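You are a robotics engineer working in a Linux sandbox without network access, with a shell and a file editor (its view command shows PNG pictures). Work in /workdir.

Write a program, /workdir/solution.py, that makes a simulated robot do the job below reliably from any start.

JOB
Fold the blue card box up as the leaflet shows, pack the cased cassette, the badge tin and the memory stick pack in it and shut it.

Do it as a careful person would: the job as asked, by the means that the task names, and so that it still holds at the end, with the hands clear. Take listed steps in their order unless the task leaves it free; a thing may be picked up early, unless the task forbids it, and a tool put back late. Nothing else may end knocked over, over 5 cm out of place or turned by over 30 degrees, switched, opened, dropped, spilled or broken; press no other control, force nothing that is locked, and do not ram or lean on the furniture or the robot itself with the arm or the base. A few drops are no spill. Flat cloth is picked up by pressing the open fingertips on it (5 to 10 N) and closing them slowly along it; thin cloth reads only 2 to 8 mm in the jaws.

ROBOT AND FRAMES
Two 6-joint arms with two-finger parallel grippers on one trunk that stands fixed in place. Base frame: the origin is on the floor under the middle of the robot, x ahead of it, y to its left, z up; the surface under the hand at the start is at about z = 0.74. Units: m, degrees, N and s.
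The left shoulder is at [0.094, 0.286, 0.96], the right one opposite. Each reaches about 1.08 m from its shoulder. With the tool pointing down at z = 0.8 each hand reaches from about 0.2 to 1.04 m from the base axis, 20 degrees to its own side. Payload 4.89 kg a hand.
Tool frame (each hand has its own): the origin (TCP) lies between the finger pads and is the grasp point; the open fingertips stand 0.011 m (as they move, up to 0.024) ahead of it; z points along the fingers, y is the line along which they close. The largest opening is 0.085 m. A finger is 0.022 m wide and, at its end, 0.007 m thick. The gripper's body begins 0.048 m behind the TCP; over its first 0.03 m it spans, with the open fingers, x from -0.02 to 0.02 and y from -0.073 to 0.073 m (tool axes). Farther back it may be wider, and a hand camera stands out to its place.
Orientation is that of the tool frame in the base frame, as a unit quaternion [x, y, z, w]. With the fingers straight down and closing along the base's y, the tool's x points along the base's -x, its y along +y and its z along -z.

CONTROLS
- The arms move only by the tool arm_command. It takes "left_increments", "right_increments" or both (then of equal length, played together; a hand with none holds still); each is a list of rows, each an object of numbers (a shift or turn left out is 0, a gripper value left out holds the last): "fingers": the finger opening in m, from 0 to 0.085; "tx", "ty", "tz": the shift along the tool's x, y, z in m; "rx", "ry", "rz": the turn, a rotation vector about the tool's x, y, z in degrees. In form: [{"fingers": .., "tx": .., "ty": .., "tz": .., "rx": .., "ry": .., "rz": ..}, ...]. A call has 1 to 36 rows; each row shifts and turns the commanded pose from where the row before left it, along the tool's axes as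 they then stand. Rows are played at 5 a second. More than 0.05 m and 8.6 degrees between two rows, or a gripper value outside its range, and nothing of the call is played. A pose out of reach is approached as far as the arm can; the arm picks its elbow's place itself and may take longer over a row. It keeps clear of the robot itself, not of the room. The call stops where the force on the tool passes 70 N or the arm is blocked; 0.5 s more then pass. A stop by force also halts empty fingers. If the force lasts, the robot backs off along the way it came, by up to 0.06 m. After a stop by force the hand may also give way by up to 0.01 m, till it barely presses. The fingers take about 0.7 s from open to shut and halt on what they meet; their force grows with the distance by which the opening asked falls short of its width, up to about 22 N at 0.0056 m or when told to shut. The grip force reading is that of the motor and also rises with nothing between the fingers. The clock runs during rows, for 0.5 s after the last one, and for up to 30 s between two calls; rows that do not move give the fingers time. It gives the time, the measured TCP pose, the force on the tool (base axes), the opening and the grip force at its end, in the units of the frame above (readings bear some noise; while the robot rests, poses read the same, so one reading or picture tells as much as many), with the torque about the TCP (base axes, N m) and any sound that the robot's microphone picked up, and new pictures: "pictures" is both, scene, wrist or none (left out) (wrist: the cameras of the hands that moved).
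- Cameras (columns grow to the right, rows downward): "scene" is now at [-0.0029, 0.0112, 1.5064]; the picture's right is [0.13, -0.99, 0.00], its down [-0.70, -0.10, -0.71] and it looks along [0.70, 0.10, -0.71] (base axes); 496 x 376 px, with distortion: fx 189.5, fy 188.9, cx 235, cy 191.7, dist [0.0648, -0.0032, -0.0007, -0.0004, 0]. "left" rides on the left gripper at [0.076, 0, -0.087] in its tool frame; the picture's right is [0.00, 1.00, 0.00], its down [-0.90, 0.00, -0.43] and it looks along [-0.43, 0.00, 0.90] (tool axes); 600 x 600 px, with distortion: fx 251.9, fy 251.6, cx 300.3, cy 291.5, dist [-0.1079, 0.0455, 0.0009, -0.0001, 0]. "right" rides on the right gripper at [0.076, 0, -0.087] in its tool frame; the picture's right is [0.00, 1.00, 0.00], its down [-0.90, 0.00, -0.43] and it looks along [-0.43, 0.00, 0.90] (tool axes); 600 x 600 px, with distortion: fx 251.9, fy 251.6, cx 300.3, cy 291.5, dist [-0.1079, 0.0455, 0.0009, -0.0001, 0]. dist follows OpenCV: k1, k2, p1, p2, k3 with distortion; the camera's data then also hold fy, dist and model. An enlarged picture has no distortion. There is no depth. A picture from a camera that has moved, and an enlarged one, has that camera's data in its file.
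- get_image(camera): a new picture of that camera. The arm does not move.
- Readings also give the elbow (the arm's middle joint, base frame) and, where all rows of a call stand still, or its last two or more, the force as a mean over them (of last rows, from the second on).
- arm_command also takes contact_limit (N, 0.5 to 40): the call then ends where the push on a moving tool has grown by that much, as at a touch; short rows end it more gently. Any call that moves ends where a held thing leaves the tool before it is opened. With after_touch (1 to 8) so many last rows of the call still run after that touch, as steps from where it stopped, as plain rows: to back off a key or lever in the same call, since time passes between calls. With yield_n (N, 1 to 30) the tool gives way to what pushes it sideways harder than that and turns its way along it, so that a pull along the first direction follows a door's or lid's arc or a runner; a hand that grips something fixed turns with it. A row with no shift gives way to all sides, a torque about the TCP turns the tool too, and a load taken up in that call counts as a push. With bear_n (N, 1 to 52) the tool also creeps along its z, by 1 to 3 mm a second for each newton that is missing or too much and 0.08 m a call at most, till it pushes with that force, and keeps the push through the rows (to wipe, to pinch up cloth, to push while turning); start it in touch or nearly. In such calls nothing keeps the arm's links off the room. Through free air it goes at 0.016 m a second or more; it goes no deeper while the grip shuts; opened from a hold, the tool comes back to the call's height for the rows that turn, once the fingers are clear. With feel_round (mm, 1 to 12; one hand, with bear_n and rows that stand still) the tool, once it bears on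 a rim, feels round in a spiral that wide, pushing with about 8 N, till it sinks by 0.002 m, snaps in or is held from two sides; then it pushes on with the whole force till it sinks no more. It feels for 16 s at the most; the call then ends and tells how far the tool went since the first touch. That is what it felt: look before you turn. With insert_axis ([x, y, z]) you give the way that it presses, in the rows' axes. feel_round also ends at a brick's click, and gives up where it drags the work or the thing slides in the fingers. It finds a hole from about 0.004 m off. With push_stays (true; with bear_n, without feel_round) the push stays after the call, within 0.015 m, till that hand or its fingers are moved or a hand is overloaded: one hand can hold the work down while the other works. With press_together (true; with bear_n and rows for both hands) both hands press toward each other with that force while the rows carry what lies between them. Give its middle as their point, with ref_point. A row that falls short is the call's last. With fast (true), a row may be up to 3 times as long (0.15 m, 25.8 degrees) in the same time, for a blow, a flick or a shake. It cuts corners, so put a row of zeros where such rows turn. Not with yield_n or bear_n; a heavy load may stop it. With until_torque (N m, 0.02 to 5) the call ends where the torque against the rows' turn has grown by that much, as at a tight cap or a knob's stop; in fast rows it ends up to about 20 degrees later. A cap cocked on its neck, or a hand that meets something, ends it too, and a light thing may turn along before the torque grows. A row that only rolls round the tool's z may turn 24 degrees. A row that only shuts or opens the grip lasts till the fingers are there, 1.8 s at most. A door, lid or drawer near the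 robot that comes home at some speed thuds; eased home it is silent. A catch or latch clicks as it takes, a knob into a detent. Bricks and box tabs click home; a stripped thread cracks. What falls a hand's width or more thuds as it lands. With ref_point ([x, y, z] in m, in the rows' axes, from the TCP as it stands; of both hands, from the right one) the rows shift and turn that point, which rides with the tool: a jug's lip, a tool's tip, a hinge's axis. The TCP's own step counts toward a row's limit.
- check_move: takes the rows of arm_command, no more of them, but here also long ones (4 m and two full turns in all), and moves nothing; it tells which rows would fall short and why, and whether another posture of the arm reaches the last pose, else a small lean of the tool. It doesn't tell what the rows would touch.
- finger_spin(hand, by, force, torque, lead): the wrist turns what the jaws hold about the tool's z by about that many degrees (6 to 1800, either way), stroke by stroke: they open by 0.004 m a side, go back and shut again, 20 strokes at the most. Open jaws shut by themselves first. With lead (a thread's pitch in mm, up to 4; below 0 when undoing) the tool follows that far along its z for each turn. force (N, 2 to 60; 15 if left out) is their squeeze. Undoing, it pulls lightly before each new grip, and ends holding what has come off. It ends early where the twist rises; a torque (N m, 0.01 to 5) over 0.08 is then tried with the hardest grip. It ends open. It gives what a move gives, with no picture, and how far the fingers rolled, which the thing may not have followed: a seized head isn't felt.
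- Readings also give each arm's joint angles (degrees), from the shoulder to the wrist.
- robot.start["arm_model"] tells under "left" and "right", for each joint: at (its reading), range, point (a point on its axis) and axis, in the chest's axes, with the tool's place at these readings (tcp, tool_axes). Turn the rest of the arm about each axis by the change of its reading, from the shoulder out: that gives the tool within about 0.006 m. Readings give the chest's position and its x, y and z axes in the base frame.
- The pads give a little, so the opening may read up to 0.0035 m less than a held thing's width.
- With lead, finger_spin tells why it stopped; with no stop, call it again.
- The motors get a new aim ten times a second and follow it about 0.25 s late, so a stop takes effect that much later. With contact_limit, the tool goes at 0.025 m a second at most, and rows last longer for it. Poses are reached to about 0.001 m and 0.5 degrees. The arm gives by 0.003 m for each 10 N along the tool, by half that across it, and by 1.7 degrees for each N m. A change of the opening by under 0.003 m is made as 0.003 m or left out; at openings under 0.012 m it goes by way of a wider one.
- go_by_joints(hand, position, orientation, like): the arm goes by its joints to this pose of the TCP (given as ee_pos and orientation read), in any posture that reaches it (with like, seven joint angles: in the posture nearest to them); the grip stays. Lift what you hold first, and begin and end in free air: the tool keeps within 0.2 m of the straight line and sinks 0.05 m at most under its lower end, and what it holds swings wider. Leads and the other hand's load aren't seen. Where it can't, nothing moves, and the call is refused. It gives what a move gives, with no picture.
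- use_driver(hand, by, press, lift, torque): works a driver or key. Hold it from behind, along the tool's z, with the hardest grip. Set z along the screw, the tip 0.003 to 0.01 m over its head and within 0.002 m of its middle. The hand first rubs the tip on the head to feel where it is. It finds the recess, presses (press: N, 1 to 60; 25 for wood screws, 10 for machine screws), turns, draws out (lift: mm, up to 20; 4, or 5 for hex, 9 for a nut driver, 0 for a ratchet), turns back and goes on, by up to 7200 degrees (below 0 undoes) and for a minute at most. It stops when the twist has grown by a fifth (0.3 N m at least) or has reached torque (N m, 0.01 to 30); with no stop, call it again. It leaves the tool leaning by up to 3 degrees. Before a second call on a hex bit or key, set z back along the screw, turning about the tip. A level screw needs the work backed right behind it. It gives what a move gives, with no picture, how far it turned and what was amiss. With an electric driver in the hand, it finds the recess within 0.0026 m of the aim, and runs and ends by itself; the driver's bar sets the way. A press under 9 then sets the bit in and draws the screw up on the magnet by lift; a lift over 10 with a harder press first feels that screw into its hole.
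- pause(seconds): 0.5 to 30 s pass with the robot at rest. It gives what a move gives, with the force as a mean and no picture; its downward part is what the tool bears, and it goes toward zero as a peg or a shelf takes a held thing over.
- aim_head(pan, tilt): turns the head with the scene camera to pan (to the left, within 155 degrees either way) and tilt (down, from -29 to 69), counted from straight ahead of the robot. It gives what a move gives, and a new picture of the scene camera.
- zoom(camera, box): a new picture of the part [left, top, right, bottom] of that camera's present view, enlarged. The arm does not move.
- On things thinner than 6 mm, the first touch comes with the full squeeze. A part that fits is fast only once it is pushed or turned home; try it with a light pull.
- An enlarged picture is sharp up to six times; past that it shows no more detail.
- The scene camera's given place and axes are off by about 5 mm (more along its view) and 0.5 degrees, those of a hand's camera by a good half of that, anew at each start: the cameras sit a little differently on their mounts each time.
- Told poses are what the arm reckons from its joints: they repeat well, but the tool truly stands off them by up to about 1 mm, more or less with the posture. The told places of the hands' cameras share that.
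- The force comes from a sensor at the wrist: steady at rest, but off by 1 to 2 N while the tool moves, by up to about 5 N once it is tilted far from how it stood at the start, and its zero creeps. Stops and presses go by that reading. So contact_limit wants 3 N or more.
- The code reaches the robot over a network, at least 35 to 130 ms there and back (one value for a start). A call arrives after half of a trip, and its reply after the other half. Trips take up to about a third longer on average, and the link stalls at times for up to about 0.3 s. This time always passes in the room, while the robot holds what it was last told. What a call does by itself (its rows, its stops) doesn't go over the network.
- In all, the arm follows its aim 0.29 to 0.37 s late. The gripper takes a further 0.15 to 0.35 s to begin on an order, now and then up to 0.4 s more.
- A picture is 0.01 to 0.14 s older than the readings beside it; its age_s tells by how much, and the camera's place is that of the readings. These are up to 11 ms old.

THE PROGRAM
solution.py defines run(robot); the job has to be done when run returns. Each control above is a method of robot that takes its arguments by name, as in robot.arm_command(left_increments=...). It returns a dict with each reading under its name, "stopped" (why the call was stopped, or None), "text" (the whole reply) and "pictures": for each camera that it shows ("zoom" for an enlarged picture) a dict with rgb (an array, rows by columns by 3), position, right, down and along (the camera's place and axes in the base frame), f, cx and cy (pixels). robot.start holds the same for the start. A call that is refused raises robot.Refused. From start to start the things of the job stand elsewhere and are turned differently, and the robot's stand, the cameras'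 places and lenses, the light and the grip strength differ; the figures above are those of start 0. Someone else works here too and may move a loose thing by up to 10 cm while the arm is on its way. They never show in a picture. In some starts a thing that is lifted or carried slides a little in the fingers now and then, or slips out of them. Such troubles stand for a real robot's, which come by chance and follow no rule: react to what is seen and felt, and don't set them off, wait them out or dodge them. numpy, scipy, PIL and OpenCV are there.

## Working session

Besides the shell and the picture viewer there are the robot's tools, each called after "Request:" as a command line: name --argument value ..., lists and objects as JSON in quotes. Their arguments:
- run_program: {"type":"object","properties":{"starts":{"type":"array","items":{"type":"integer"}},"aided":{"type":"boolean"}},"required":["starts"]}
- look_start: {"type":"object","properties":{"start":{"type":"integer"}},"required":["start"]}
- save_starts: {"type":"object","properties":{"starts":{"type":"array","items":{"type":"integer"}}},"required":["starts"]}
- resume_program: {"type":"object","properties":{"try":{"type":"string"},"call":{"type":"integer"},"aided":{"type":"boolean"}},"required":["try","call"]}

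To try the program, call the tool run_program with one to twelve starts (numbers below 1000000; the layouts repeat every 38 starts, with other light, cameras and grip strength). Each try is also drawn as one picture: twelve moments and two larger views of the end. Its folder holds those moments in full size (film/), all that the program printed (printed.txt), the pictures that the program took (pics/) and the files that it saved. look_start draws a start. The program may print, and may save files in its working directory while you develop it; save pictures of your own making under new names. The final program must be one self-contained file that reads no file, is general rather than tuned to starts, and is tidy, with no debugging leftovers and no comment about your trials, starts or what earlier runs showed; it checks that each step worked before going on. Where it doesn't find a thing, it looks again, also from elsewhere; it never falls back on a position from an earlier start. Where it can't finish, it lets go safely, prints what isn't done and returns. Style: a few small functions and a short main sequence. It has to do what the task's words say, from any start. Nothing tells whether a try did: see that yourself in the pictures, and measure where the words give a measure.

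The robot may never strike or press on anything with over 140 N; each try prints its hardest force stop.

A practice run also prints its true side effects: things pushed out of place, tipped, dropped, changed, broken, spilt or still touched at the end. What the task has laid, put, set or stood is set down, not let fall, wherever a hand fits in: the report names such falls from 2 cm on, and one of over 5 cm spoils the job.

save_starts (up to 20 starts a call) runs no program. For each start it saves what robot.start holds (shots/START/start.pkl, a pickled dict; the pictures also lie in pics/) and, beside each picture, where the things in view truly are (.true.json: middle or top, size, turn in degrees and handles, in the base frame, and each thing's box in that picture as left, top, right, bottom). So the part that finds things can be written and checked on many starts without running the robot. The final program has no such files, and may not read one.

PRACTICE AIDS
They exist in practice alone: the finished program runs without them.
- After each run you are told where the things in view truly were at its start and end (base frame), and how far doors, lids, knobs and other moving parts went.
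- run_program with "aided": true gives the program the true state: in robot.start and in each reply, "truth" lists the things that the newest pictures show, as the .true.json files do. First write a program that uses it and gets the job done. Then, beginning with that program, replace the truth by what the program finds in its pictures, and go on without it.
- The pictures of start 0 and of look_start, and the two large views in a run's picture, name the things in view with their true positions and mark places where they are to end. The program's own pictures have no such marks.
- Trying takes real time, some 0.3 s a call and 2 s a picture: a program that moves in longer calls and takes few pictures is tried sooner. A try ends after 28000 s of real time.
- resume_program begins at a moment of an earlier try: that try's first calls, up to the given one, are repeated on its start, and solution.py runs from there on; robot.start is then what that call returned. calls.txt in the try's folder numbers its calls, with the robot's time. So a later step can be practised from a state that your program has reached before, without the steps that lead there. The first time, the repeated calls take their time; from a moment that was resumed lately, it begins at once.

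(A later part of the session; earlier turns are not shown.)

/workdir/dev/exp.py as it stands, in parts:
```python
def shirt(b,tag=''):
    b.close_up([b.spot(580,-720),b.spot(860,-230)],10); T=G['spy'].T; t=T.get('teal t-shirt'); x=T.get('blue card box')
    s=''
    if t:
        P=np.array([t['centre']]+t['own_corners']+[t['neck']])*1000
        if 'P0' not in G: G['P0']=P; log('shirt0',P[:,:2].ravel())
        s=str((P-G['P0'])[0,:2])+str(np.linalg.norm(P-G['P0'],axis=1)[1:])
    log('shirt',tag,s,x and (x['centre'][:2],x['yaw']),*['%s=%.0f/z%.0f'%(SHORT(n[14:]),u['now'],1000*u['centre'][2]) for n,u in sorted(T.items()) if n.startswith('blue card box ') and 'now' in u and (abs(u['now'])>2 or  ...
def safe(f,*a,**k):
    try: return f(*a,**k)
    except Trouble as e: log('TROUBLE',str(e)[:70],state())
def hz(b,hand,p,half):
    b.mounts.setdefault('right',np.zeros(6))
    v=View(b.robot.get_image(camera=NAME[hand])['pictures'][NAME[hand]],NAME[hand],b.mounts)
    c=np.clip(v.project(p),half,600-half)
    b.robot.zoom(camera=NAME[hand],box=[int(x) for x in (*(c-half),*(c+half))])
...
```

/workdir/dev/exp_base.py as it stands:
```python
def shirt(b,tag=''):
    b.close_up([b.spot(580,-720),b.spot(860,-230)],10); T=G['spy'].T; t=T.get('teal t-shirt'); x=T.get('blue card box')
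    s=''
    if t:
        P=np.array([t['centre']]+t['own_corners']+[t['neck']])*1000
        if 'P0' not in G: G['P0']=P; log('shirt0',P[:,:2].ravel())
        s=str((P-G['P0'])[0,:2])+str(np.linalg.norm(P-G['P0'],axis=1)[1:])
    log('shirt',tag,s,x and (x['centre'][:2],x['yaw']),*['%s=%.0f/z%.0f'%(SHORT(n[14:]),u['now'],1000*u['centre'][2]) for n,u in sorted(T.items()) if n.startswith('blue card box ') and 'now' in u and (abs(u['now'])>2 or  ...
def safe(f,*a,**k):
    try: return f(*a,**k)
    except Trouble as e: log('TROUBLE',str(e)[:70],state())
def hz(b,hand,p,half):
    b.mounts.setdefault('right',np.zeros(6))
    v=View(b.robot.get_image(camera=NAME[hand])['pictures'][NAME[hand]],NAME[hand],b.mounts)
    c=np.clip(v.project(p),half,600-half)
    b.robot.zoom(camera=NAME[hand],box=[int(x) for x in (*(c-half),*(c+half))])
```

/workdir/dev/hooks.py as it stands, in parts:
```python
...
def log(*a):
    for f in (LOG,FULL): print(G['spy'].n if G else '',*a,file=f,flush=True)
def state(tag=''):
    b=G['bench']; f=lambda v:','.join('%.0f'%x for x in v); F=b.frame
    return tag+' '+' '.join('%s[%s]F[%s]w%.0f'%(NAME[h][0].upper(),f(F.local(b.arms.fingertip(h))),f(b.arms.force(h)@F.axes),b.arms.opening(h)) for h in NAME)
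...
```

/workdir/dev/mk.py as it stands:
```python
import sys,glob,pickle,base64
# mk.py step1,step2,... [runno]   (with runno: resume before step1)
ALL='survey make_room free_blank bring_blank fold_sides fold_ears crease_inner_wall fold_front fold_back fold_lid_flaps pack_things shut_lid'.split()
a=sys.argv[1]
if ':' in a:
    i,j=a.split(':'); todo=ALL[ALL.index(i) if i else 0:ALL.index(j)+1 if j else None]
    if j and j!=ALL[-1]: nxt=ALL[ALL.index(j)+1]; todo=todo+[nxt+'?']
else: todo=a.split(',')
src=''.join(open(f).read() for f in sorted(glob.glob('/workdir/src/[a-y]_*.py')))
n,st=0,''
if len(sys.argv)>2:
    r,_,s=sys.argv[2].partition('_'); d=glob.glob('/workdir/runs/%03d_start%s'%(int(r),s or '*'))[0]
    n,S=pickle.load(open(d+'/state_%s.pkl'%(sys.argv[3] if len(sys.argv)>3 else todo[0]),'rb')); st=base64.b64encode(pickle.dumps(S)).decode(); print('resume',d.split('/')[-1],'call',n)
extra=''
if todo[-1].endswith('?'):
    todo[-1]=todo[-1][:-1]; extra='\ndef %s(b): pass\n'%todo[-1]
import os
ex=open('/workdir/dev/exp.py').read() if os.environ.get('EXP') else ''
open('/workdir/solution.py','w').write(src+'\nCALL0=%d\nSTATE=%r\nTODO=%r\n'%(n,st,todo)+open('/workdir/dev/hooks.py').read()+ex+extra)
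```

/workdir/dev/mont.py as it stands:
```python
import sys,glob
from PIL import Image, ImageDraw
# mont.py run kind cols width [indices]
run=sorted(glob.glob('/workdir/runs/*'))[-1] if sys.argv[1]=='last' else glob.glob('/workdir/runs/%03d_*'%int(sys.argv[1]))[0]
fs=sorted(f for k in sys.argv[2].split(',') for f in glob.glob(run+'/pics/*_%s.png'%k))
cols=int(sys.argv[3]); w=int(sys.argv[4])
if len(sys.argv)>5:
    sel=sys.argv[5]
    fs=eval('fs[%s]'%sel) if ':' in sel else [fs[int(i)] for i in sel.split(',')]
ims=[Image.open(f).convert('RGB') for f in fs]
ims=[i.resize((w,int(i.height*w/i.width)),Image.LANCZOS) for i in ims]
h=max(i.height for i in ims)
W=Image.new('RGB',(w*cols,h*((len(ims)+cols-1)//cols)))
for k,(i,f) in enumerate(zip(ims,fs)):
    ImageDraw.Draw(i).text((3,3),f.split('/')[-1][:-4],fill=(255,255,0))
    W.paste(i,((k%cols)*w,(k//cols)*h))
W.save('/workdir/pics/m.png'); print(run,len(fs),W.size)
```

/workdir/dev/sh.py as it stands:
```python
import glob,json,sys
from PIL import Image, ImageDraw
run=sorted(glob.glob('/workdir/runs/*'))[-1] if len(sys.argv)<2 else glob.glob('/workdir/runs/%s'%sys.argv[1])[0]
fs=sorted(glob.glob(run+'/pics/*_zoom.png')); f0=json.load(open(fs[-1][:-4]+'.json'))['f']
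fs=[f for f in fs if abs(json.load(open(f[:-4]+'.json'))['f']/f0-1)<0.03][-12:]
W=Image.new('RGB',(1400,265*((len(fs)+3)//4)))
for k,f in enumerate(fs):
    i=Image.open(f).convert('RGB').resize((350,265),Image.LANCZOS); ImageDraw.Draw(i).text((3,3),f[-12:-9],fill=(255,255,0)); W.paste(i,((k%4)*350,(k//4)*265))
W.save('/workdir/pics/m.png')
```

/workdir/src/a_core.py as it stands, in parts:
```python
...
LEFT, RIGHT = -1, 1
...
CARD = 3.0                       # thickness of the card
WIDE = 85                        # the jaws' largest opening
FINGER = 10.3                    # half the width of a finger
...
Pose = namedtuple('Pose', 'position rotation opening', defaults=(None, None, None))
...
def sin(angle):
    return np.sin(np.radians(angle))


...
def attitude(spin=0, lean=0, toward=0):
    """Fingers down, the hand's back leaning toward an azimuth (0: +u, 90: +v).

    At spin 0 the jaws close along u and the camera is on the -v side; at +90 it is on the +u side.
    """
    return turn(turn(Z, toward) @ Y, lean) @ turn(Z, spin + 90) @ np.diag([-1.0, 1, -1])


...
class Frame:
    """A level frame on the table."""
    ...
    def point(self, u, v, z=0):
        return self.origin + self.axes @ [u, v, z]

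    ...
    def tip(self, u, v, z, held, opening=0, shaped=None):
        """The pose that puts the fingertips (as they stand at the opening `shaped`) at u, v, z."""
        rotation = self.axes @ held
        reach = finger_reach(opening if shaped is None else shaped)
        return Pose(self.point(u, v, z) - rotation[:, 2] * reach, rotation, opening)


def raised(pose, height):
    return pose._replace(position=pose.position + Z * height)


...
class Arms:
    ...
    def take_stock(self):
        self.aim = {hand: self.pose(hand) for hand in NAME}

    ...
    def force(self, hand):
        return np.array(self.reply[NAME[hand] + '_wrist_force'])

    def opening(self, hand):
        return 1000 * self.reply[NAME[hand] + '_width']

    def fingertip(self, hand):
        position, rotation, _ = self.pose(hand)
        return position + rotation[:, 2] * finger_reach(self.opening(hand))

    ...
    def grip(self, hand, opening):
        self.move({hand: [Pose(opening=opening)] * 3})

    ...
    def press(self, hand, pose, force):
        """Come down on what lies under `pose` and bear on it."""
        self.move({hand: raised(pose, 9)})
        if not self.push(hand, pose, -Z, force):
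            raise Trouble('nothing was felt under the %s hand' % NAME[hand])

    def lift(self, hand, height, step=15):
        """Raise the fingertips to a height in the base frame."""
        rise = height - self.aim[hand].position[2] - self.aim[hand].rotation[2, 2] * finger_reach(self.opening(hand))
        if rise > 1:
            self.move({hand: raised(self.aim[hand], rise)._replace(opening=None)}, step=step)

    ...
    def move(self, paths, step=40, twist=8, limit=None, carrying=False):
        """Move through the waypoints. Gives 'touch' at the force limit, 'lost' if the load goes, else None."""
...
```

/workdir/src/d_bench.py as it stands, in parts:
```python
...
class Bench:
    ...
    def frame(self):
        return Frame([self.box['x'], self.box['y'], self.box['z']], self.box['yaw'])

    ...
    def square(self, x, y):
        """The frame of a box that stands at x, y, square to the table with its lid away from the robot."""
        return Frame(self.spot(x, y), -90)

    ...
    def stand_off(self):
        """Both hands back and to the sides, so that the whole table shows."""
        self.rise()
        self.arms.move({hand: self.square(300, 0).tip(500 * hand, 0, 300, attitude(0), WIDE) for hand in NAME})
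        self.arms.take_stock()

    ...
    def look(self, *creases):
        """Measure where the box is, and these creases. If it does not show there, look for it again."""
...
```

View /workdir/pics/m.png

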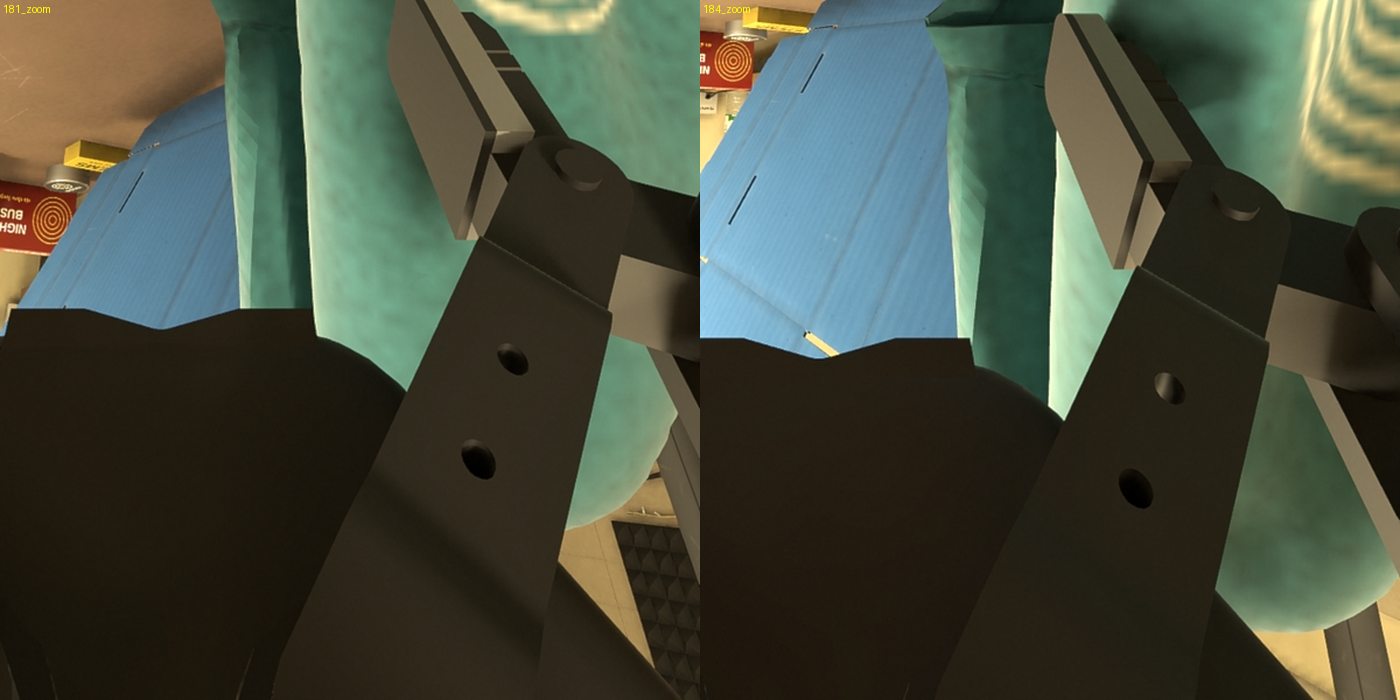

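```bash
cd /workdir; cp dev/exp_base.py dev/exp.py; cat >> dev/exp.py <<'E'
def exp(bench):
    arms=bench.arms; arms.take_stock()
    arms.move({LEFT:[Pose(arms.aim[LEFT].position+d) for d in ([-60,0,55],[-150,0,65],[-220,0,40])]},step=15)
    for x,y,z,l in ((640,-200,260,35),(600,-130,260,45)):
        arms.move({RIGHT:[bench.square(x,-450).tip(0,0,330,attitude(0,l,90),WIDE),bench.square(x,y).tip(0,0,z,attitude(0,l,90),WIDE)]}); log(state('side'))
        hz(bench,RIGHT,arms.fingertip(LEFT)+[10,-30,-30],130)
E
EXP=1 python3 dev/mk.py exp 48_47 bring_blank
```

```text
resume 048_start47 call 111
```

Request:
resume_program --try "066_start47" --call 142

```text
start 47: the program ran to its end; ended at 289 s after 7 calls; force stops 0; side effects: merch tee was pushed out of place; merch tee is still touched; picture: runs/068_start47/film.png
truly, at the start (base frame, m): blue card box middle [0.646, -0.172, 0.742], turned 162.0 degrees; cased cassette middle [0.687, 0.114, 0.775], turned -18.0 degrees; blue card box inside top [0.645, -0.174, 0.744], turned 162.0 degrees; badge tin middle [0.476, 0.132, 0.749], turned -93.0 degrees; memory stick pack middle [0.803, 0.103, 0.748], turned 52.0 degrees; cover nut middle [0.654, 0.39, 0.855], turned -90.0 degrees; head cover middle [0.654, 0.39, 0.827], turned -90.0 degrees; tape echo mix knob middle [0.6, 0.306, 0.778], turned to 135.0 degrees (shut 0.0, open 270.0); tape echo repeat knob middle [0.6, 0.348, 0.778], turned to 135.0 degrees (shut 0.0, open 270.0); tape echo middle [0.689, 0.39, 0.8], turned -90.0 degrees; tape echo time knob middle [0.6, 0.39, 0.778], turned to 135.0 degrees (shut 0.0, open 270.0); blue card box left lid wing middle [0.687, -0.393, 0.743], turned to -0.0 degrees (shut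 90.0, open 0.0); teal t-shirt middle [0.674, -0.508, 0.767], its own corners (two of the hem, then the upper outer ends) [[0.62, -0.531, 0.746], [0.646, -0.484, 0.742], [0.684, -0.541, 0.741], [0.672, -0.361, 0.748]], the middle of its top edge [0.715, -0.47, 0.742], 20% lying open; blue card box lid middle [0.585, -0.356, 0.743], turned to -0.0 degrees (shut 90.0, open 0.0); blue card box left back ear middle [0.727, -0.303, 0.743], turned to -0.0 degrees (shut 90.0, open 0.0); blue card box back wall middle [0.614, -0.266, 0.743], turned to 0.1 degrees (shut 90.0, open 0.0)
truly, at the end (base frame, m): blue card box middle [0.382, -0.06, 0.805], turned -122.0 degrees; cased cassette middle [0.488, 0.382, 0.775], turned 0.0 degrees; blue card box inside top [0.381, -0.062, 0.806], turned -122.0 degrees; badge tin middle [0.488, 0.291, 0.749], turned -101.0 degrees; memory stick pack middle [0.489, 0.201, 0.748], turned 0.0 degrees; blue card box left lid wing middle [0.472, -0.193, 0.962], turned to -0.1 degrees (shut 90.0, open 0.0); blue card box left back ear middle [0.442, -0.102, 0.941], turned to 0.4 degrees (shut 90.0, open 0.0); blue card box lid middle [0.444, -0.234, 0.864], turned to -0.6 degrees (shut 90.0, open 0.0); blue card box back wall middle [0.413, -0.149, 0.835], turned to -0.1 degrees (shut 90.0, open 0.0); blue card box lid flap middle [0.473, -0.314, 0.891], turned to -0.1 degrees (shut 90.0, open 0.0); blue card box left side middle [0.412, -0.014, 0.91], turned to 0.5 degrees (shut 90.0, open 0.0); blue card box right lid wing middle [0.418, -0.279, 0.768], turned to -0.0 degrees (shut 90.0, open 0.0); blue card box right back ear middle [0.383, -0.196, 0.73], turned to 0.5 degrees (shut 90.0, open 0.0); teal t-shirt middle [0.566, -0.356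, 0.819], its own corners (two of the hem, then the upper outer ends) [[0.575, -0.422, 0.754], [0.586, -0.376, 0.742], [0.66, -0.416, 0.741], [0.464, -0.193, 0.948]], the middle of its top edge [0.558, -0.24, 0.784], 28% lying open; blue card box left front ear middle [0.379, 0.078, 0.879], turned to 0.1 degrees (shut 90.0, open 0.0); blue card box right side middle [0.352, -0.107, 0.699], turned to 0.6 degrees (shut 90.0, open 0.0)
truly, parts that move: tape echo mix knob turns from 0 (shut) to 270 (open) degrees: 135 at the start, 135 to 135 on the way, 135 at the end; tape echo repeat knob turns from 0 (shut) to 270 (open) degrees: 135 at the start, 135 to 135 on the way, 135 at the end; tape echo time knob turns from 0 (shut) to 270 (open) degrees: 135 at the start, 135 to 135 on the way, 135 at the end; blue card box left lid wing turns from 90 (shut) to 0 (open) degrees: -0 at the start, -0.1 to 0.8 on the way, -0.1 at the end; blue card box lid turns from 90 (shut) to 0 (open) degrees: -0 at the start, -0.6 to -0 on the way, -0.6 at the end; blue card box left back ear turns from 90 (shut) to 0 (open) degrees: -0 at the start, -0 to 0.4 on the way, 0.4 at the end; blue card box back wall turns from 90 (shut) to 0 (open) degrees: 0.1 at the start, -0.1 to 0.1 on the way, -0.1 at the end; blue card box lid flap turns from 90 (shut) to 0 (open) degrees: -0.1 at the start, -0.1 to -0.1 on the way, -0.1 at the end
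```

```bash
cd /workdir; cut -c1-200 runs/068_start47/log.txt; python3 dev/mont.py last zoom 2 700 -2:
```

```text
111 == exp t=0
113 side L[181,81,208]F[-1,-1,1]w2 R[-4,28,260]F[-1,1,0]w85
116 side L[181,81,208]F[-1,0,0]w2 R[57,-26,260]F[0,2,0]w85
118 done t=289
/workdir/runs/068_start47 2 (1400, 700)
```

View /workdir/pics/m.png

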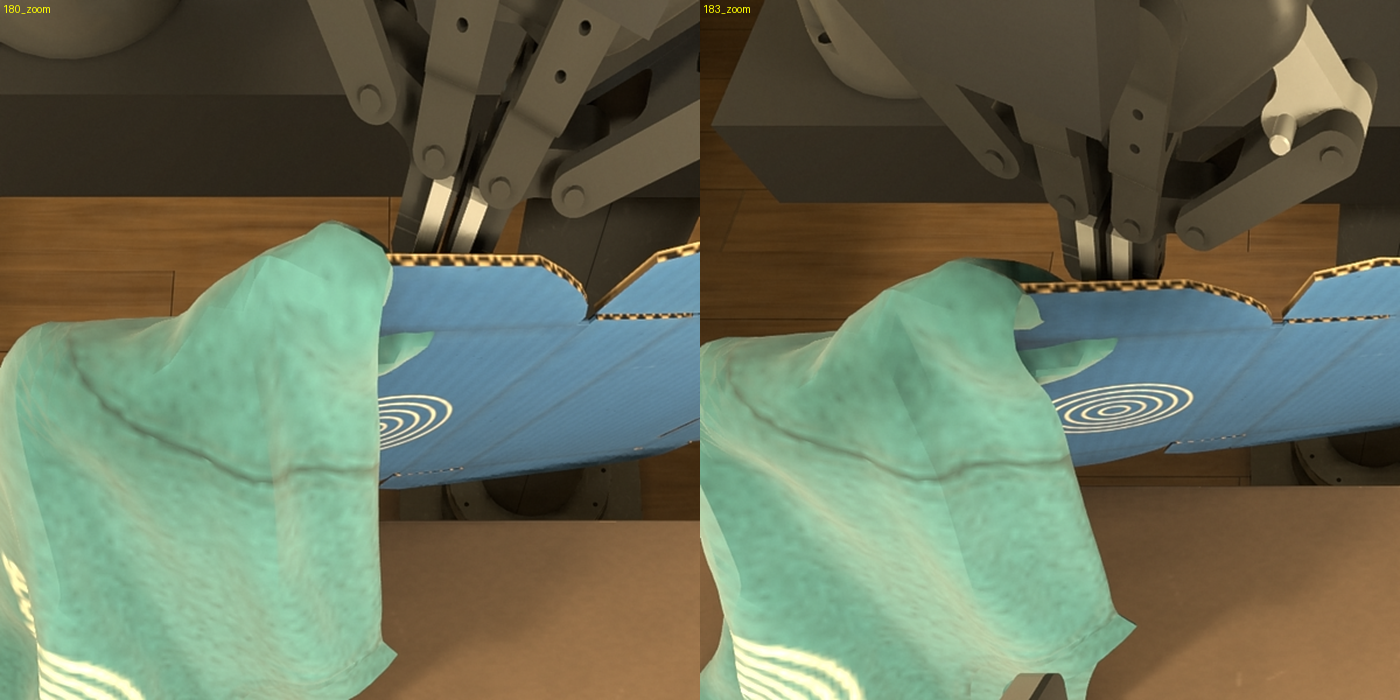

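```bash
cd /workdir; cp dev/exp_base.py dev/exp.py; cat >> dev/exp.py <<'E'
def exp(bench):
    arms=bench.arms
    bench.look(); bench.stand_off(); shirt(bench)
    F=bench.frame
    hold=bench.square(*F.point(0,20)[:2]).tip(0,0,CARD+FINGER*sin(20),attitude(-90,20,180),WIDE)
    arms.move({LEFT:raised(hold,90)}); arms.press(LEFT,hold,25)
    c=Frame(F.origin,F.yaw); held=attitude(180,5,90)
    at=lambda u,v,z,o=None:c.tip(u,v,z,held,o,0)
    arms.move({RIGHT:[at(-72,220,130,55),at(-72,220,55)]})
    arms.move({RIGHT:at(-72,220,CARD+1)},step=5)
    arms.grip(RIGHT,0); log(state('pinched')); shirt(bench)
    path=[(u,220-(u+72)/4) for u in range(-60,21,12)]+[(15,v) for v in range(210,380,14)]
    for k,(u,v) in enumerate(path):
        safe(arms.move,{RIGHT:at(u,v,9)},step=4); log(state('%d,%d'%(u,v)))
        if np.linalg.norm(arms.force(RIGHT))>25 or arms.opening(RIGHT)<0.7: break
        if k%3==0: shirt(bench)
    shirt(bench)
    arms.grip(RIGHT,50); arms.lift(RIGHT,870); arms.move({RIGHT: bench.square(300, 0).tip(500, 0, 300, attitude(0), WIDE)}); shirt(bench)
E
EXP=1 python3 dev/mk.py exp 48_47 bring_blank
```

```text
resume 048_start47 call 111
```

Request:
resume_program --try "048_start47" --call 111 --aided true

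```text
start 47: the program ran to its end; ended at 289 s after 46 calls; force stops 0; side effects: set box is still touched; picture: runs/069_start47/film.png
truly, at the start (base frame, m): blue card box middle [0.646, -0.172, 0.742], turned 162.0 degrees; cased cassette middle [0.687, 0.114, 0.775], turned -18.0 degrees; blue card box inside top [0.645, -0.174, 0.744], turned 162.0 degrees; badge tin middle [0.476, 0.132, 0.749], turned -93.0 degrees; memory stick pack middle [0.803, 0.103, 0.748], turned 52.0 degrees; cover nut middle [0.654, 0.39, 0.855], turned -90.0 degrees; head cover middle [0.654, 0.39, 0.827], turned -90.0 degrees; tape echo mix knob middle [0.6, 0.306, 0.778], turned to 135.0 degrees (shut 0.0, open 270.0); tape echo repeat knob middle [0.6, 0.348, 0.778], turned to 135.0 degrees (shut 0.0, open 270.0); tape echo middle [0.689, 0.39, 0.8], turned -90.0 degrees; tape echo time knob middle [0.6, 0.39, 0.778], turned to 135.0 degrees (shut 0.0, open 270.0); blue card box left lid wing middle [0.687, -0.393, 0.743], turned to -0.0 degrees (shut 90.0, open 0.0); teal t-shirt middle [0.674, -0.508, 0.767], its own corners (two of the hem, then the upper outer ends) [[0.62, -0.531, 0.746], [0.646, -0.484, 0.742], [0.684, -0.541, 0.741], [0.672, -0.361, 0.748]], the middle of its top edge [0.715, -0.47, 0.742], 20% lying open; blue card box lid middle [0.585, -0.356, 0.743], turned to -0.0 degrees (shut 90.0, open 0.0); blue card box left back ear middle [0.727, -0.303, 0.743], turned to -0.0 degrees (shut 90.0, open 0.0); blue card box back wall middle [0.614, -0.266, 0.743], turned to 0.1 degrees (shut 90.0, open 0.0)
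truly, at the end (base frame, m): blue card box middle [0.645, -0.173, 0.741], turned 161.0 degrees; cased cassette middle [0.488, 0.382, 0.775], turned 0.0 degrees; blue card box inside top [0.645, -0.175, 0.743], turned 161.0 degrees; badge tin middle [0.488, 0.291, 0.749], turned -101.0 degrees; memory stick pack middle [0.489, 0.201, 0.748], turned 0.0 degrees; blue card box back wall middle [0.612, -0.267, 0.742], turned to 0.9 degrees (shut 90.0, open 0.0); blue card box front wall middle [0.678, -0.079, 0.742], turned to 0.2 degrees (shut 90.0, open 0.0); blue card box right side middle [0.533, -0.133, 0.742], turned to 0.1 degrees (shut 90.0, open 0.0); blue card box left side middle [0.758, -0.213, 0.742], turned to 0.1 degrees (shut 90.0, open 0.0); blue card box right back ear middle [0.501, -0.227, 0.742], turned to 0.1 degrees (shut 90.0, open 0.0); blue card box wall top middle [0.687, -0.055, 0.742], turned to 0.0 degrees (shut 90.0, open 0.0); blue card box left back ear middle [0.725, -0.306, 0.742], turned to 0.1 degrees (shut 90.0, open 0.0); blue card box right front ear middle [0.567, -0.037, 0.742], turned to 0.2 degrees (shut 90.0, open 0.0); blue card box inner wall middle [0.696, -0.031, 0.742], turned to 0.0 degrees (shut 90.0, open 0.0); blue card box lid middle [0.581, -0.355, 0.744], turned to 0.4 degrees (shut 90.0, open 0.0); blue card box right lid wing middle [0.477, -0.322, 0.744], turned to -0.0 degrees (shut 90.0, open 0.0)
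truly, parts that move: tape echo mix knob turns from 0 (shut) to 270 (open) degrees: 135 at the start, 135 to 135 on the way, 135 at the end; tape echo repeat knob turns from 0 (shut) to 270 (open) degrees: 135 at the start, 135 to 135 on the way, 135 at the end; tape echo time knob turns from 0 (shut) to 270 (open) degrees: 135 at the start, 135 to 135 on the way, 135 at the end; blue card box left lid wing turns from 90 (shut) to 0 (open) degrees: -0 at the start, -0.5 to 0.9 on the way, 0.9 at the end; blue card box lid turns from 90 (shut) to 0 (open) degrees: -0 at the start, -1.5 to 0.4 on the way, 0.4 at the end; blue card box left back ear turns from 90 (shut) to 0 (open) degrees: -0 at the start, -0 to 0.1 on the way, 0.1 at the end; blue card box back wall turns from 90 (shut) to 0 (open) degrees: 0.1 at the start, 0.1 to 1.7 on the way, 0.9 at the end; blue card box right front ear turns from 90 (shut) to 0 (open) degrees: 0.2 at the start, 0.2 to 0.2 on the way, 0.2 at the end
```

```bash
cd /workdir; cut -c1-160 runs/069_start47/log.txt; python3 dev/sh.py
```

```text
111 == exp t=0
113 look 0.72 644.9,-172.3,-198.4 T(646,-172,162,0)
115 shirt   ([0.646, -0.172], 162.0) lf=-0/z745
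124 pinched L[0,21,7]F[3,-3,24]w86 R[-74,220,11]F[-3,0,12]w7
125 shirt0 [ 672. -503.  619. -530.  646. -484.  684. -541.  667. -361.  715. -469.]
125 shirt  [0. 0.][0. 0. 0. 0. 0.] ([0.646, -0.172], 162.0)
126 -60,217 L[0,21,7]F[3,-3,25]w86 R[-61,218,12]F[-3,0,4]w6
127 shirt  [-3.  4.][1.4 1.7 0.  3.  0. ] ([0.646, -0.172], 162.0)
128 -48,214 L[0,21,7]F[3,-3,25]w86 R[-50,215,12]F[-4,1,5]w6
129 -36,211 L[0,21,7]F[3,-3,25]w86 R[-38,212,12]F[-5,0,5]w6
130 -24,208 L[0,21,7]F[3,-3,25]w86 R[-26,209,12]F[-4,1,5]w6
131 shirt  [-13.  18.][12.5  6.3  0.  14.2  3.2] ([0.646, -0.172], 162.0) lf=0/z744
132 -12,205 L[0,21,7]F[3,-3,25]w86 R[-15,206,12]F[-6,2,5]w6
133 0,202 L[0,21,7]F[3,-3,25]w86 R[-3,204,12]F[-6,3,4]w6
134 12,199 L[1,21,7]F[4,-3,25]w86 R[8,202,11]F[-9,5,4]w6
135 shirt  [-25.  31.][20.3 10.4  0.  15.   5.1] ([0.646, -0.172], 161.0) lf=1/z744
136 15,210 L[1,21,7]F[4,-3,25]w86 R[12,211,11]F[-6,1,4]w6
137 15,224 L[1,21,7]F[4,-3,25]w86 R[13,225,11]F[-4,-2,5]w6
138 15,238 L[1,21,7]F[4,-3,25]w86 R[14,239,11]F[-2,-2,4]w6
139 shirt  [-28.  22.][18.4 11.2  0.  15.   5.1] ([0.646, -0.172], 161.0)
140 15,252 L[1,21,7]F[4,-3,26]w86 R[14,253,11]F[-2,-2,5]w6
141 15,266 L[1,21,7]F[3,-3,25]w86 R[14,267,11]F[-2,-2,4]w6
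142 15,280 L[0,21,7]F[3,-3,25]w86 R[14,281,11]F[-2,-2,4]w6
143 shirt  [-31.   8.][11.4 12.8  0.  14.5  6.1] ([0.646, -0.173], 161.0)
144 15,294 L[0,21,7]F[3,-2,25]w86 R[14,295,10]F[-3,-2,3]w6
145 15,308 L[0,21,7]F[3,-2,25]w86 R[14,309,10]F[-3,-2,1]w6
146 15,322 L[0,21,7]F[2,-1,25]w86 R[13,323,10]F[-4,-3,1]w6
147 shirt  [-35.  -7.][24.2 24.2  1.4 15.3 14. ] ([0.646, -0.173], 161.0) lf=-2/z743
148 15,336 L[1,21,7]F[2,-0,25]w86 R[13,336,10]F[-5,-5,1]w6
149 15,350 L[1,22,7]F[2,0,25]w86 R[13,351,11]F[-3,-4,2]w6
150 15,364 L[1,22,7]F[2,1,25]w86 R[13,364,10]F[-4,-5,1]w5
151 shirt  [-39. -17.][36.4 34.5  1.4 15.8 17. ] ([0.645, -0.173], 161.0) lf=-2/z743
152 15,378 L[1,22,7]F[2,0,25]w86 R[14,379,10]F[-4,-6,1]w5
153 shirt  [-41. -21.][41.5 43.   1.4 18.2 19.1] ([0.645, -0.173], 161.0) lf=-1/z745
157 shirt   ([0.645, -0.173], 161.0) lid=0/z744
157 done t=289
```

View /workdir/pics/m.png

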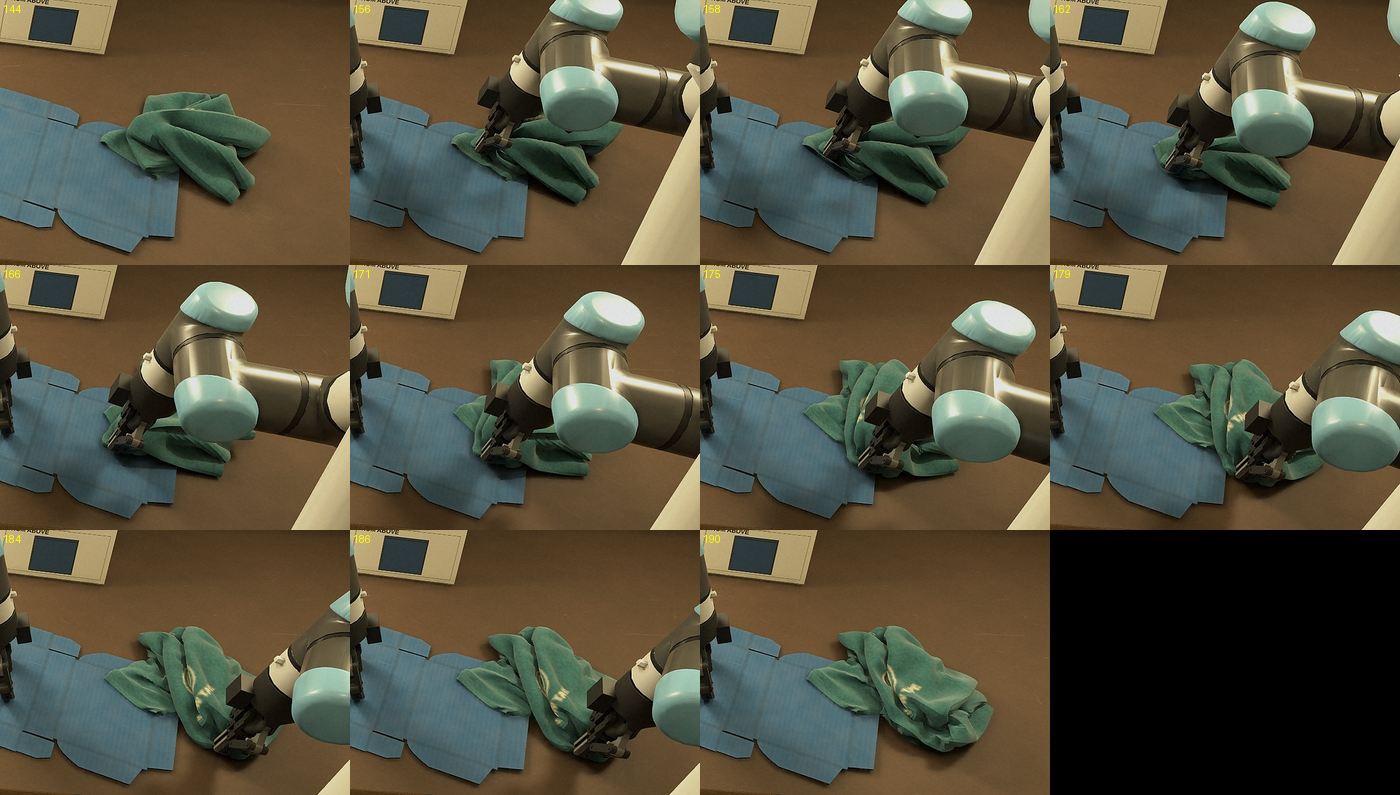

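```bash
cd /workdir; python3 - <<'E'
s=open('dev/exp.py').read()
s=s.replace('at(-72,220','at(-78,186').replace("[(u,220-(u+72)/4) for u in range(-60,21,12)]+[(15,v) for v in range(210,380,14)]","[(u,186) for u in range(-66,43,12)]+[(40,v) for v in range(200,400,14)]")
open('dev/exp.py','w').write(s)
E
EXP=1 python3 dev/mk.py exp 48_47 bring_blank
```

```text
resume 048_start47 call 111
```

Request:
resume_program --try "048_start47" --call 111 --aided true

```text
start 47: the program ran to its end; ended at 294 s after 51 calls; force stops 1, the hardest at 70 N; side effects: merch tee was pushed out of place; set box inner is still touched; picture: runs/070_start47/film.png
truly, at the start (base frame, m): blue card box middle [0.646, -0.172, 0.742], turned 162.0 degrees; cased cassette middle [0.687, 0.114, 0.775], turned -18.0 degrees; blue card box inside top [0.645, -0.174, 0.744], turned 162.0 degrees; badge tin middle [0.476, 0.132, 0.749], turned -93.0 degrees; memory stick pack middle [0.803, 0.103, 0.748], turned 52.0 degrees; cover nut middle [0.654, 0.39, 0.855], turned -90.0 degrees; head cover middle [0.654, 0.39, 0.827], turned -90.0 degrees; tape echo mix knob middle [0.6, 0.306, 0.778], turned to 135.0 degrees (shut 0.0, open 270.0); tape echo repeat knob middle [0.6, 0.348, 0.778], turned to 135.0 degrees (shut 0.0, open 270.0); tape echo middle [0.689, 0.39, 0.8], turned -90.0 degrees; tape echo time knob middle [0.6, 0.39, 0.778], turned to 135.0 degrees (shut 0.0, open 270.0); blue card box left lid wing middle [0.687, -0.393, 0.743], turned to -0.0 degrees (shut 90.0, open 0.0); teal t-shirt middle [0.674, -0.508, 0.767], its own corners (two of the hem, then the upper outer ends) [[0.62, -0.531, 0.746], [0.646, -0.484, 0.742], [0.684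, -0.541, 0.741], [0.672, -0.361, 0.748]], the middle of its top edge [0.715, -0.47, 0.742], 20% lying open; blue card box lid middle [0.585, -0.356, 0.743], turned to -0.0 degrees (shut 90.0, open 0.0); blue card box left back ear middle [0.727, -0.303, 0.743], turned to -0.0 degrees (shut 90.0, open 0.0); blue card box back wall middle [0.614, -0.266, 0.743], turned to 0.1 degrees (shut 90.0, open 0.0)
truly, at the end (base frame, m): blue card box middle [0.556, -0.333, 0.742], turned 142.0 degrees; cased cassette middle [0.488, 0.382, 0.775], turned 0.0 degrees; blue card box inside top [0.555, -0.334, 0.743], turned 142.0 degrees; badge tin middle [0.488, 0.291, 0.749], turned -101.0 degrees; memory stick pack middle [0.489, 0.201, 0.748], turned 0.0 degrees; blue card box inner wall middle [0.649, -0.215, 0.741], turned to 0.1 degrees (shut 90.0, open 0.0); blue card box wall top middle [0.633, -0.235, 0.741], turned to -0.0 degrees (shut 90.0, open 0.0); blue card box front wall middle [0.617, -0.255, 0.742], turned to 0.1 degrees (shut 90.0, open 0.0); blue card box right front ear middle [0.526, -0.179, 0.742], turned to 0.4 degrees (shut 90.0, open 0.0); blue card box left front ear middle [0.712, -0.327, 0.742], turned to 0.3 degrees (shut 90.0, open 0.0); blue card box right side middle [0.462, -0.259, 0.742], turned to 0.4 degrees (shut 90.0, open 0.0); blue card box left side middle [0.649, -0.407, 0.742], turned to 0.4 degrees (shut 90.0, open 0.0); blue card box back wall middle [0.494, -0.411, 0.742], turned to 0.5 degrees (shut 90.0, open 0.0); blue card box right back ear middle [0.401, -0.336, 0.742], turned to 0.1 degrees (shut 90.0, open 0.0); blue card box left back ear middle [0.587, -0.484, 0.742], turned to 0.3 degrees (shut 90.0, open 0.0); blue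 card box lid flap middle [0.38, -0.554, 0.746], turned to -0.1 degrees (shut 90.0, open 0.0)
truly, parts that move: tape echo mix knob turns from 0 (shut) to 270 (open) degrees: 135 at the start, 135 to 135 on the way, 135 at the end; tape echo repeat knob turns from 0 (shut) to 270 (open) degrees: 135 at the start, 135 to 135 on the way, 135 at the end; tape echo time knob turns from 0 (shut) to 270 (open) degrees: 135 at the start, 135 to 135 on the way, 135 at the end; blue card box left lid wing turns from 90 (shut) to 0 (open) degrees: -0 at the start, -1 to 1.5 on the way, -1 at the end; blue card box lid turns from 90 (shut) to 0 (open) degrees: -0 at the start, -0 to 1.6 on the way, 0.8 at the end; blue card box left back ear turns from 90 (shut) to 0 (open) degrees: -0 at the start, -0 to 0.5 on the way, 0.3 at the end; blue card box back wall turns from 90 (shut) to 0 (open) degrees: 0.1 at the start, 0 to 0.9 on the way, 0.5 at the end; blue card box right front ear turns from 90 (shut) to 0 (open) degrees: 0.2 at the start, 0.2 to 0.5 on the way, 0.4 at the end
```

```bash
cd /workdir; cut -c1-160 runs/070_start47/log.txt; python3 dev/sh.py
```

```text
111 == exp t=0
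113 look 0.72 644.9,-172.3,-198.4 T(646,-172,162,0)
115 shirt   ([0.646, -0.172], 162.0) lf=-0/z745
122 pinched L[2,20,7]F[2,-0,25]w86 R[-79,187,7]F[-5,-1,6]w3
123 shirt0 [ 674. -507.  620. -531.  646. -484.  684. -541.  665. -363.  715. -470.]
123 shirt  [0. 0.][0. 0. 0. 0. 0.] ([0.646, -0.172], 162.0)
124 -66,186 L[3,20,6]F[4,-0,25]w86 R[-69,188,10]F[-9,1,-1]w3
125 shirt  [-3.  0.][ 2.2  1.   0.  11.6  1.4] ([0.644, -0.172], 160.0) llw=2/z744 lf=-0/z745
126   STOP stopped in row 3 (left hand): the force on the tool passed its limit at 70 N (the readings
126 TROUBLE an arm was stopped: stopped in row 3 (left hand): the force on the too  L[3,19,7]F[-1,-1,2]w86 R[-63,188,10]F[-0,-0,-1]w3
126 -54,186 L[3,19,7]F[-1,-1,2]w86 R[-63,188,10]F[-0,-0,-1]w3
127 -42,186 L[3,20,7]F[0,-1,4]w86 R[-44,186,10]F[-2,0,1]w3
128 -30,186 L[3,20,7]F[0,-1,3]w86 R[-31,186,10]F[-2,0,1]w3
129 shirt  [-30.  10.][ 9.3  1.7  0.  48.8 22.4] ([0.639, -0.159], 150.0) lf=-0/z744
130 -18,186 L[3,19,7]F[0,-1,3]w86 R[-19,186,10]F[-2,0,2]w3
131 -6,186 L[3,20,7]F[-0,-1,4]w86 R[-7,186,10]F[-2,-0,1]w3
132 6,186 L[3,20,7]F[-0,-1,3]w86 R[5,185,9]F[-2,0,2]w3
133 shirt  [-54.  20.][25.3 13.9  2.2 83.5 35.3] ([0.636, -0.151], 141.0) lf=-0/z744
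134 18,186 L[3,20,7]F[-0,-1,3]w86 R[17,186,9]F[-3,-0,2]w3
135 30,186 L[3,20,7]F[0,-1,3]w86 R[29,186,9]F[-2,0,1]w3
136 42,186 L[3,20,7]F[0,-1,3]w86 R[41,186,10]F[-3,-1,2]w3
137 shirt  [-87.  34.][ 58.9  52.3  19.  120.2  38.1] ([0.63, -0.147], 134.0) lf=-0/z744
138 40,200 L[3,20,8]F[-0,0,4]w86 R[40,199,10]F[-1,-4,3]w3
139 40,214 L[3,20,7]F[0,0,4]w86 R[39,212,10]F[-2,-4,2]w3
140 40,228 L[3,20,7]F[-0,-0,4]w86 R[40,227,10]F[-1,-4,3]w3
141 shirt  [-90.  22.][ 57.   52.   19.  126.   38.6] ([0.612, -0.179], 136.0) lf=-0/z744
142 40,242 L[3,20,7]F[-1,0,4]w86 R[39,241,10]F[-1,-4,3]w3
143 40,256 L[3,20,7]F[-0,0,3]w85 R[39,255,10]F[-1,-3,2]w3
144 40,270 L[3,20,7]F[-0,1,4]w86 R[39,269,10]F[-1,-3,2]w3
145 shirt  [-95.   2.][ 56.3  57.2  19.  144.   44.1] ([0.595, -0.215], 138.0) lf=-0/z746
146 40,284 L[3,20,7]F[-0,1,4]w86 R[39,283,9]F[-1,-4,2]w3
147 40,298 L[3,20,7]F[-0,1,3]w86 R[40,297,9]F[-1,-4,2]w3
148 40,312 L[3,20,7]F[-0,1,4]w86 R[39,311,9]F[-1,-4,3]w3
149 shirt  [-100.  -19.][ 63.1  71.8  19.  172.2  57.9] ([0.58, -0.251], 139.0) lf=-0/z745
150 40,326 L[3,20,7]F[-0,1,5]w86 R[39,325,10]F[-1,-4,3]w3
151 40,340 L[3,20,7]F[0,0,4]w86 R[39,339,10]F[-1,-4,2]w3
152 40,354 L[3,20,7]F[-1,0,4]w86 R[40,353,9]F[-1,-4,2]w3
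153 shirt  [-109.  -40.][ 79.4  96.3  24.2 204.6  93.8] ([0.565, -0.289], 139.0) lf=-0/z745
154 40,368 L[3,20,7]F[-0,-1,4]w86 R[40,368,10]F[-1,-3,3]w3
155 40,382 L[3,20,6]F[-1,-0,2]w85 R[39,382,9]F[-0,-3,2]w3
156 40,396 L[3,20,6]F[-1,-1,2]w85 R[40,396,10]F[-1,-2,2]w3
157 shirt  [-122.  -68.][105.9 127.3  39.8 240.8 121.7] ([0.55, -0.329], 139.0) lf=-0/z745
158 shirt  [-122.  -68.][105.9 127.3  39.8 240.8 121.7] ([0.55, -0.329], 139.0) lf=-0/z745
162 shirt   ([0.556, -0.333], 142.0) lf=-0/z746
162 done t=294
```

View /workdir/pics/m.png

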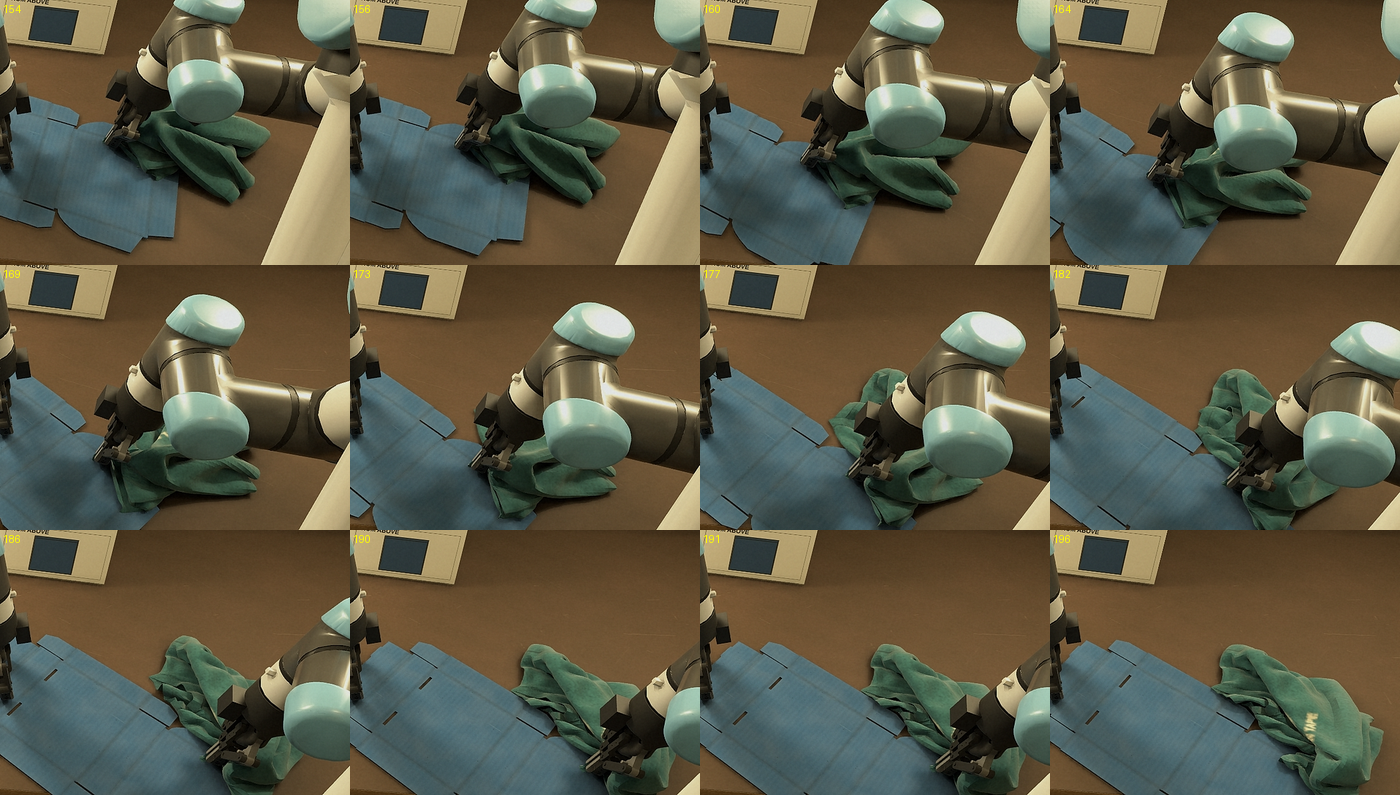

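```bash
cd /workdir; cp dev/exp_base.py dev/exp.py; cat >> dev/exp.py <<'E'
def exp(bench):
    arms=bench.arms
    bench.look(); bench.stand_off(); shirt(bench)
    c=bench.square(*bench.frame.point(-25,205)[:2])
    hold=c.tip(0,0,CARD+5,attitude(-90,35,255),0)
    arms.move({LEFT:raised(hold,60)})
    arms.press(LEFT,hold,14)
    arms.move({LEFT:Pose(arms.aim[LEFT].position+Y*60)},step=8); log(state('predrag')); shirt(bench)
    tip=np.array(G['spy'].T['teal t-shirt']['own_corners'][3])*1000; log('tip',tip)
    held=attitude(180,15,90)
    safe(arms.push,LEFT,arms.aim[LEFT],-Z,14)
    for k,back in enumerate((30,42,55)):
        c=bench.square(tip[0]-3,tip[1]-back)
        at=lambda u,z,o=None:c.tip(u,0,z,held,o,0)
        arms.move({RIGHT: [at(0,130,70), at(0,55)]})
        arms.move({RIGHT: at(0,CARD-1)}, step=5); log(state('down'))
        arms.grip(RIGHT, 0); log(state('pinched'))
        for z in (60,85,110):
            r=safe(arms.move,{RIGHT: at(0, z)}, step=20,carrying=True); log(state('up%d'%z)); shirt(bench)
            if r or arms.opening(RIGHT)<0.7: break
        else:
            if np.linalg.norm(arms.force(RIGHT))<6: break
        arms.grip(RIGHT,70)
    arms.move({RIGHT: at(65,30)},step=8); arms.grip(RIGHT,WIDE); arms.lift(RIGHT,870)
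    arms.move({LEFT:Pose(arms.aim[LEFT].position+Z*3)}); log(state('light'))
    arms.move({LEFT:Pose(arms.aim[LEFT].position+Y*60),RIGHT: bench.square(300, 0).tip(500, 0, 300, attitude(0), WIDE)},step=15); shirt(bench)
E
EXP=1 python3 dev/mk.py exp 48_47 bring_blank
```

```text
resume 048_start47 call 111
```

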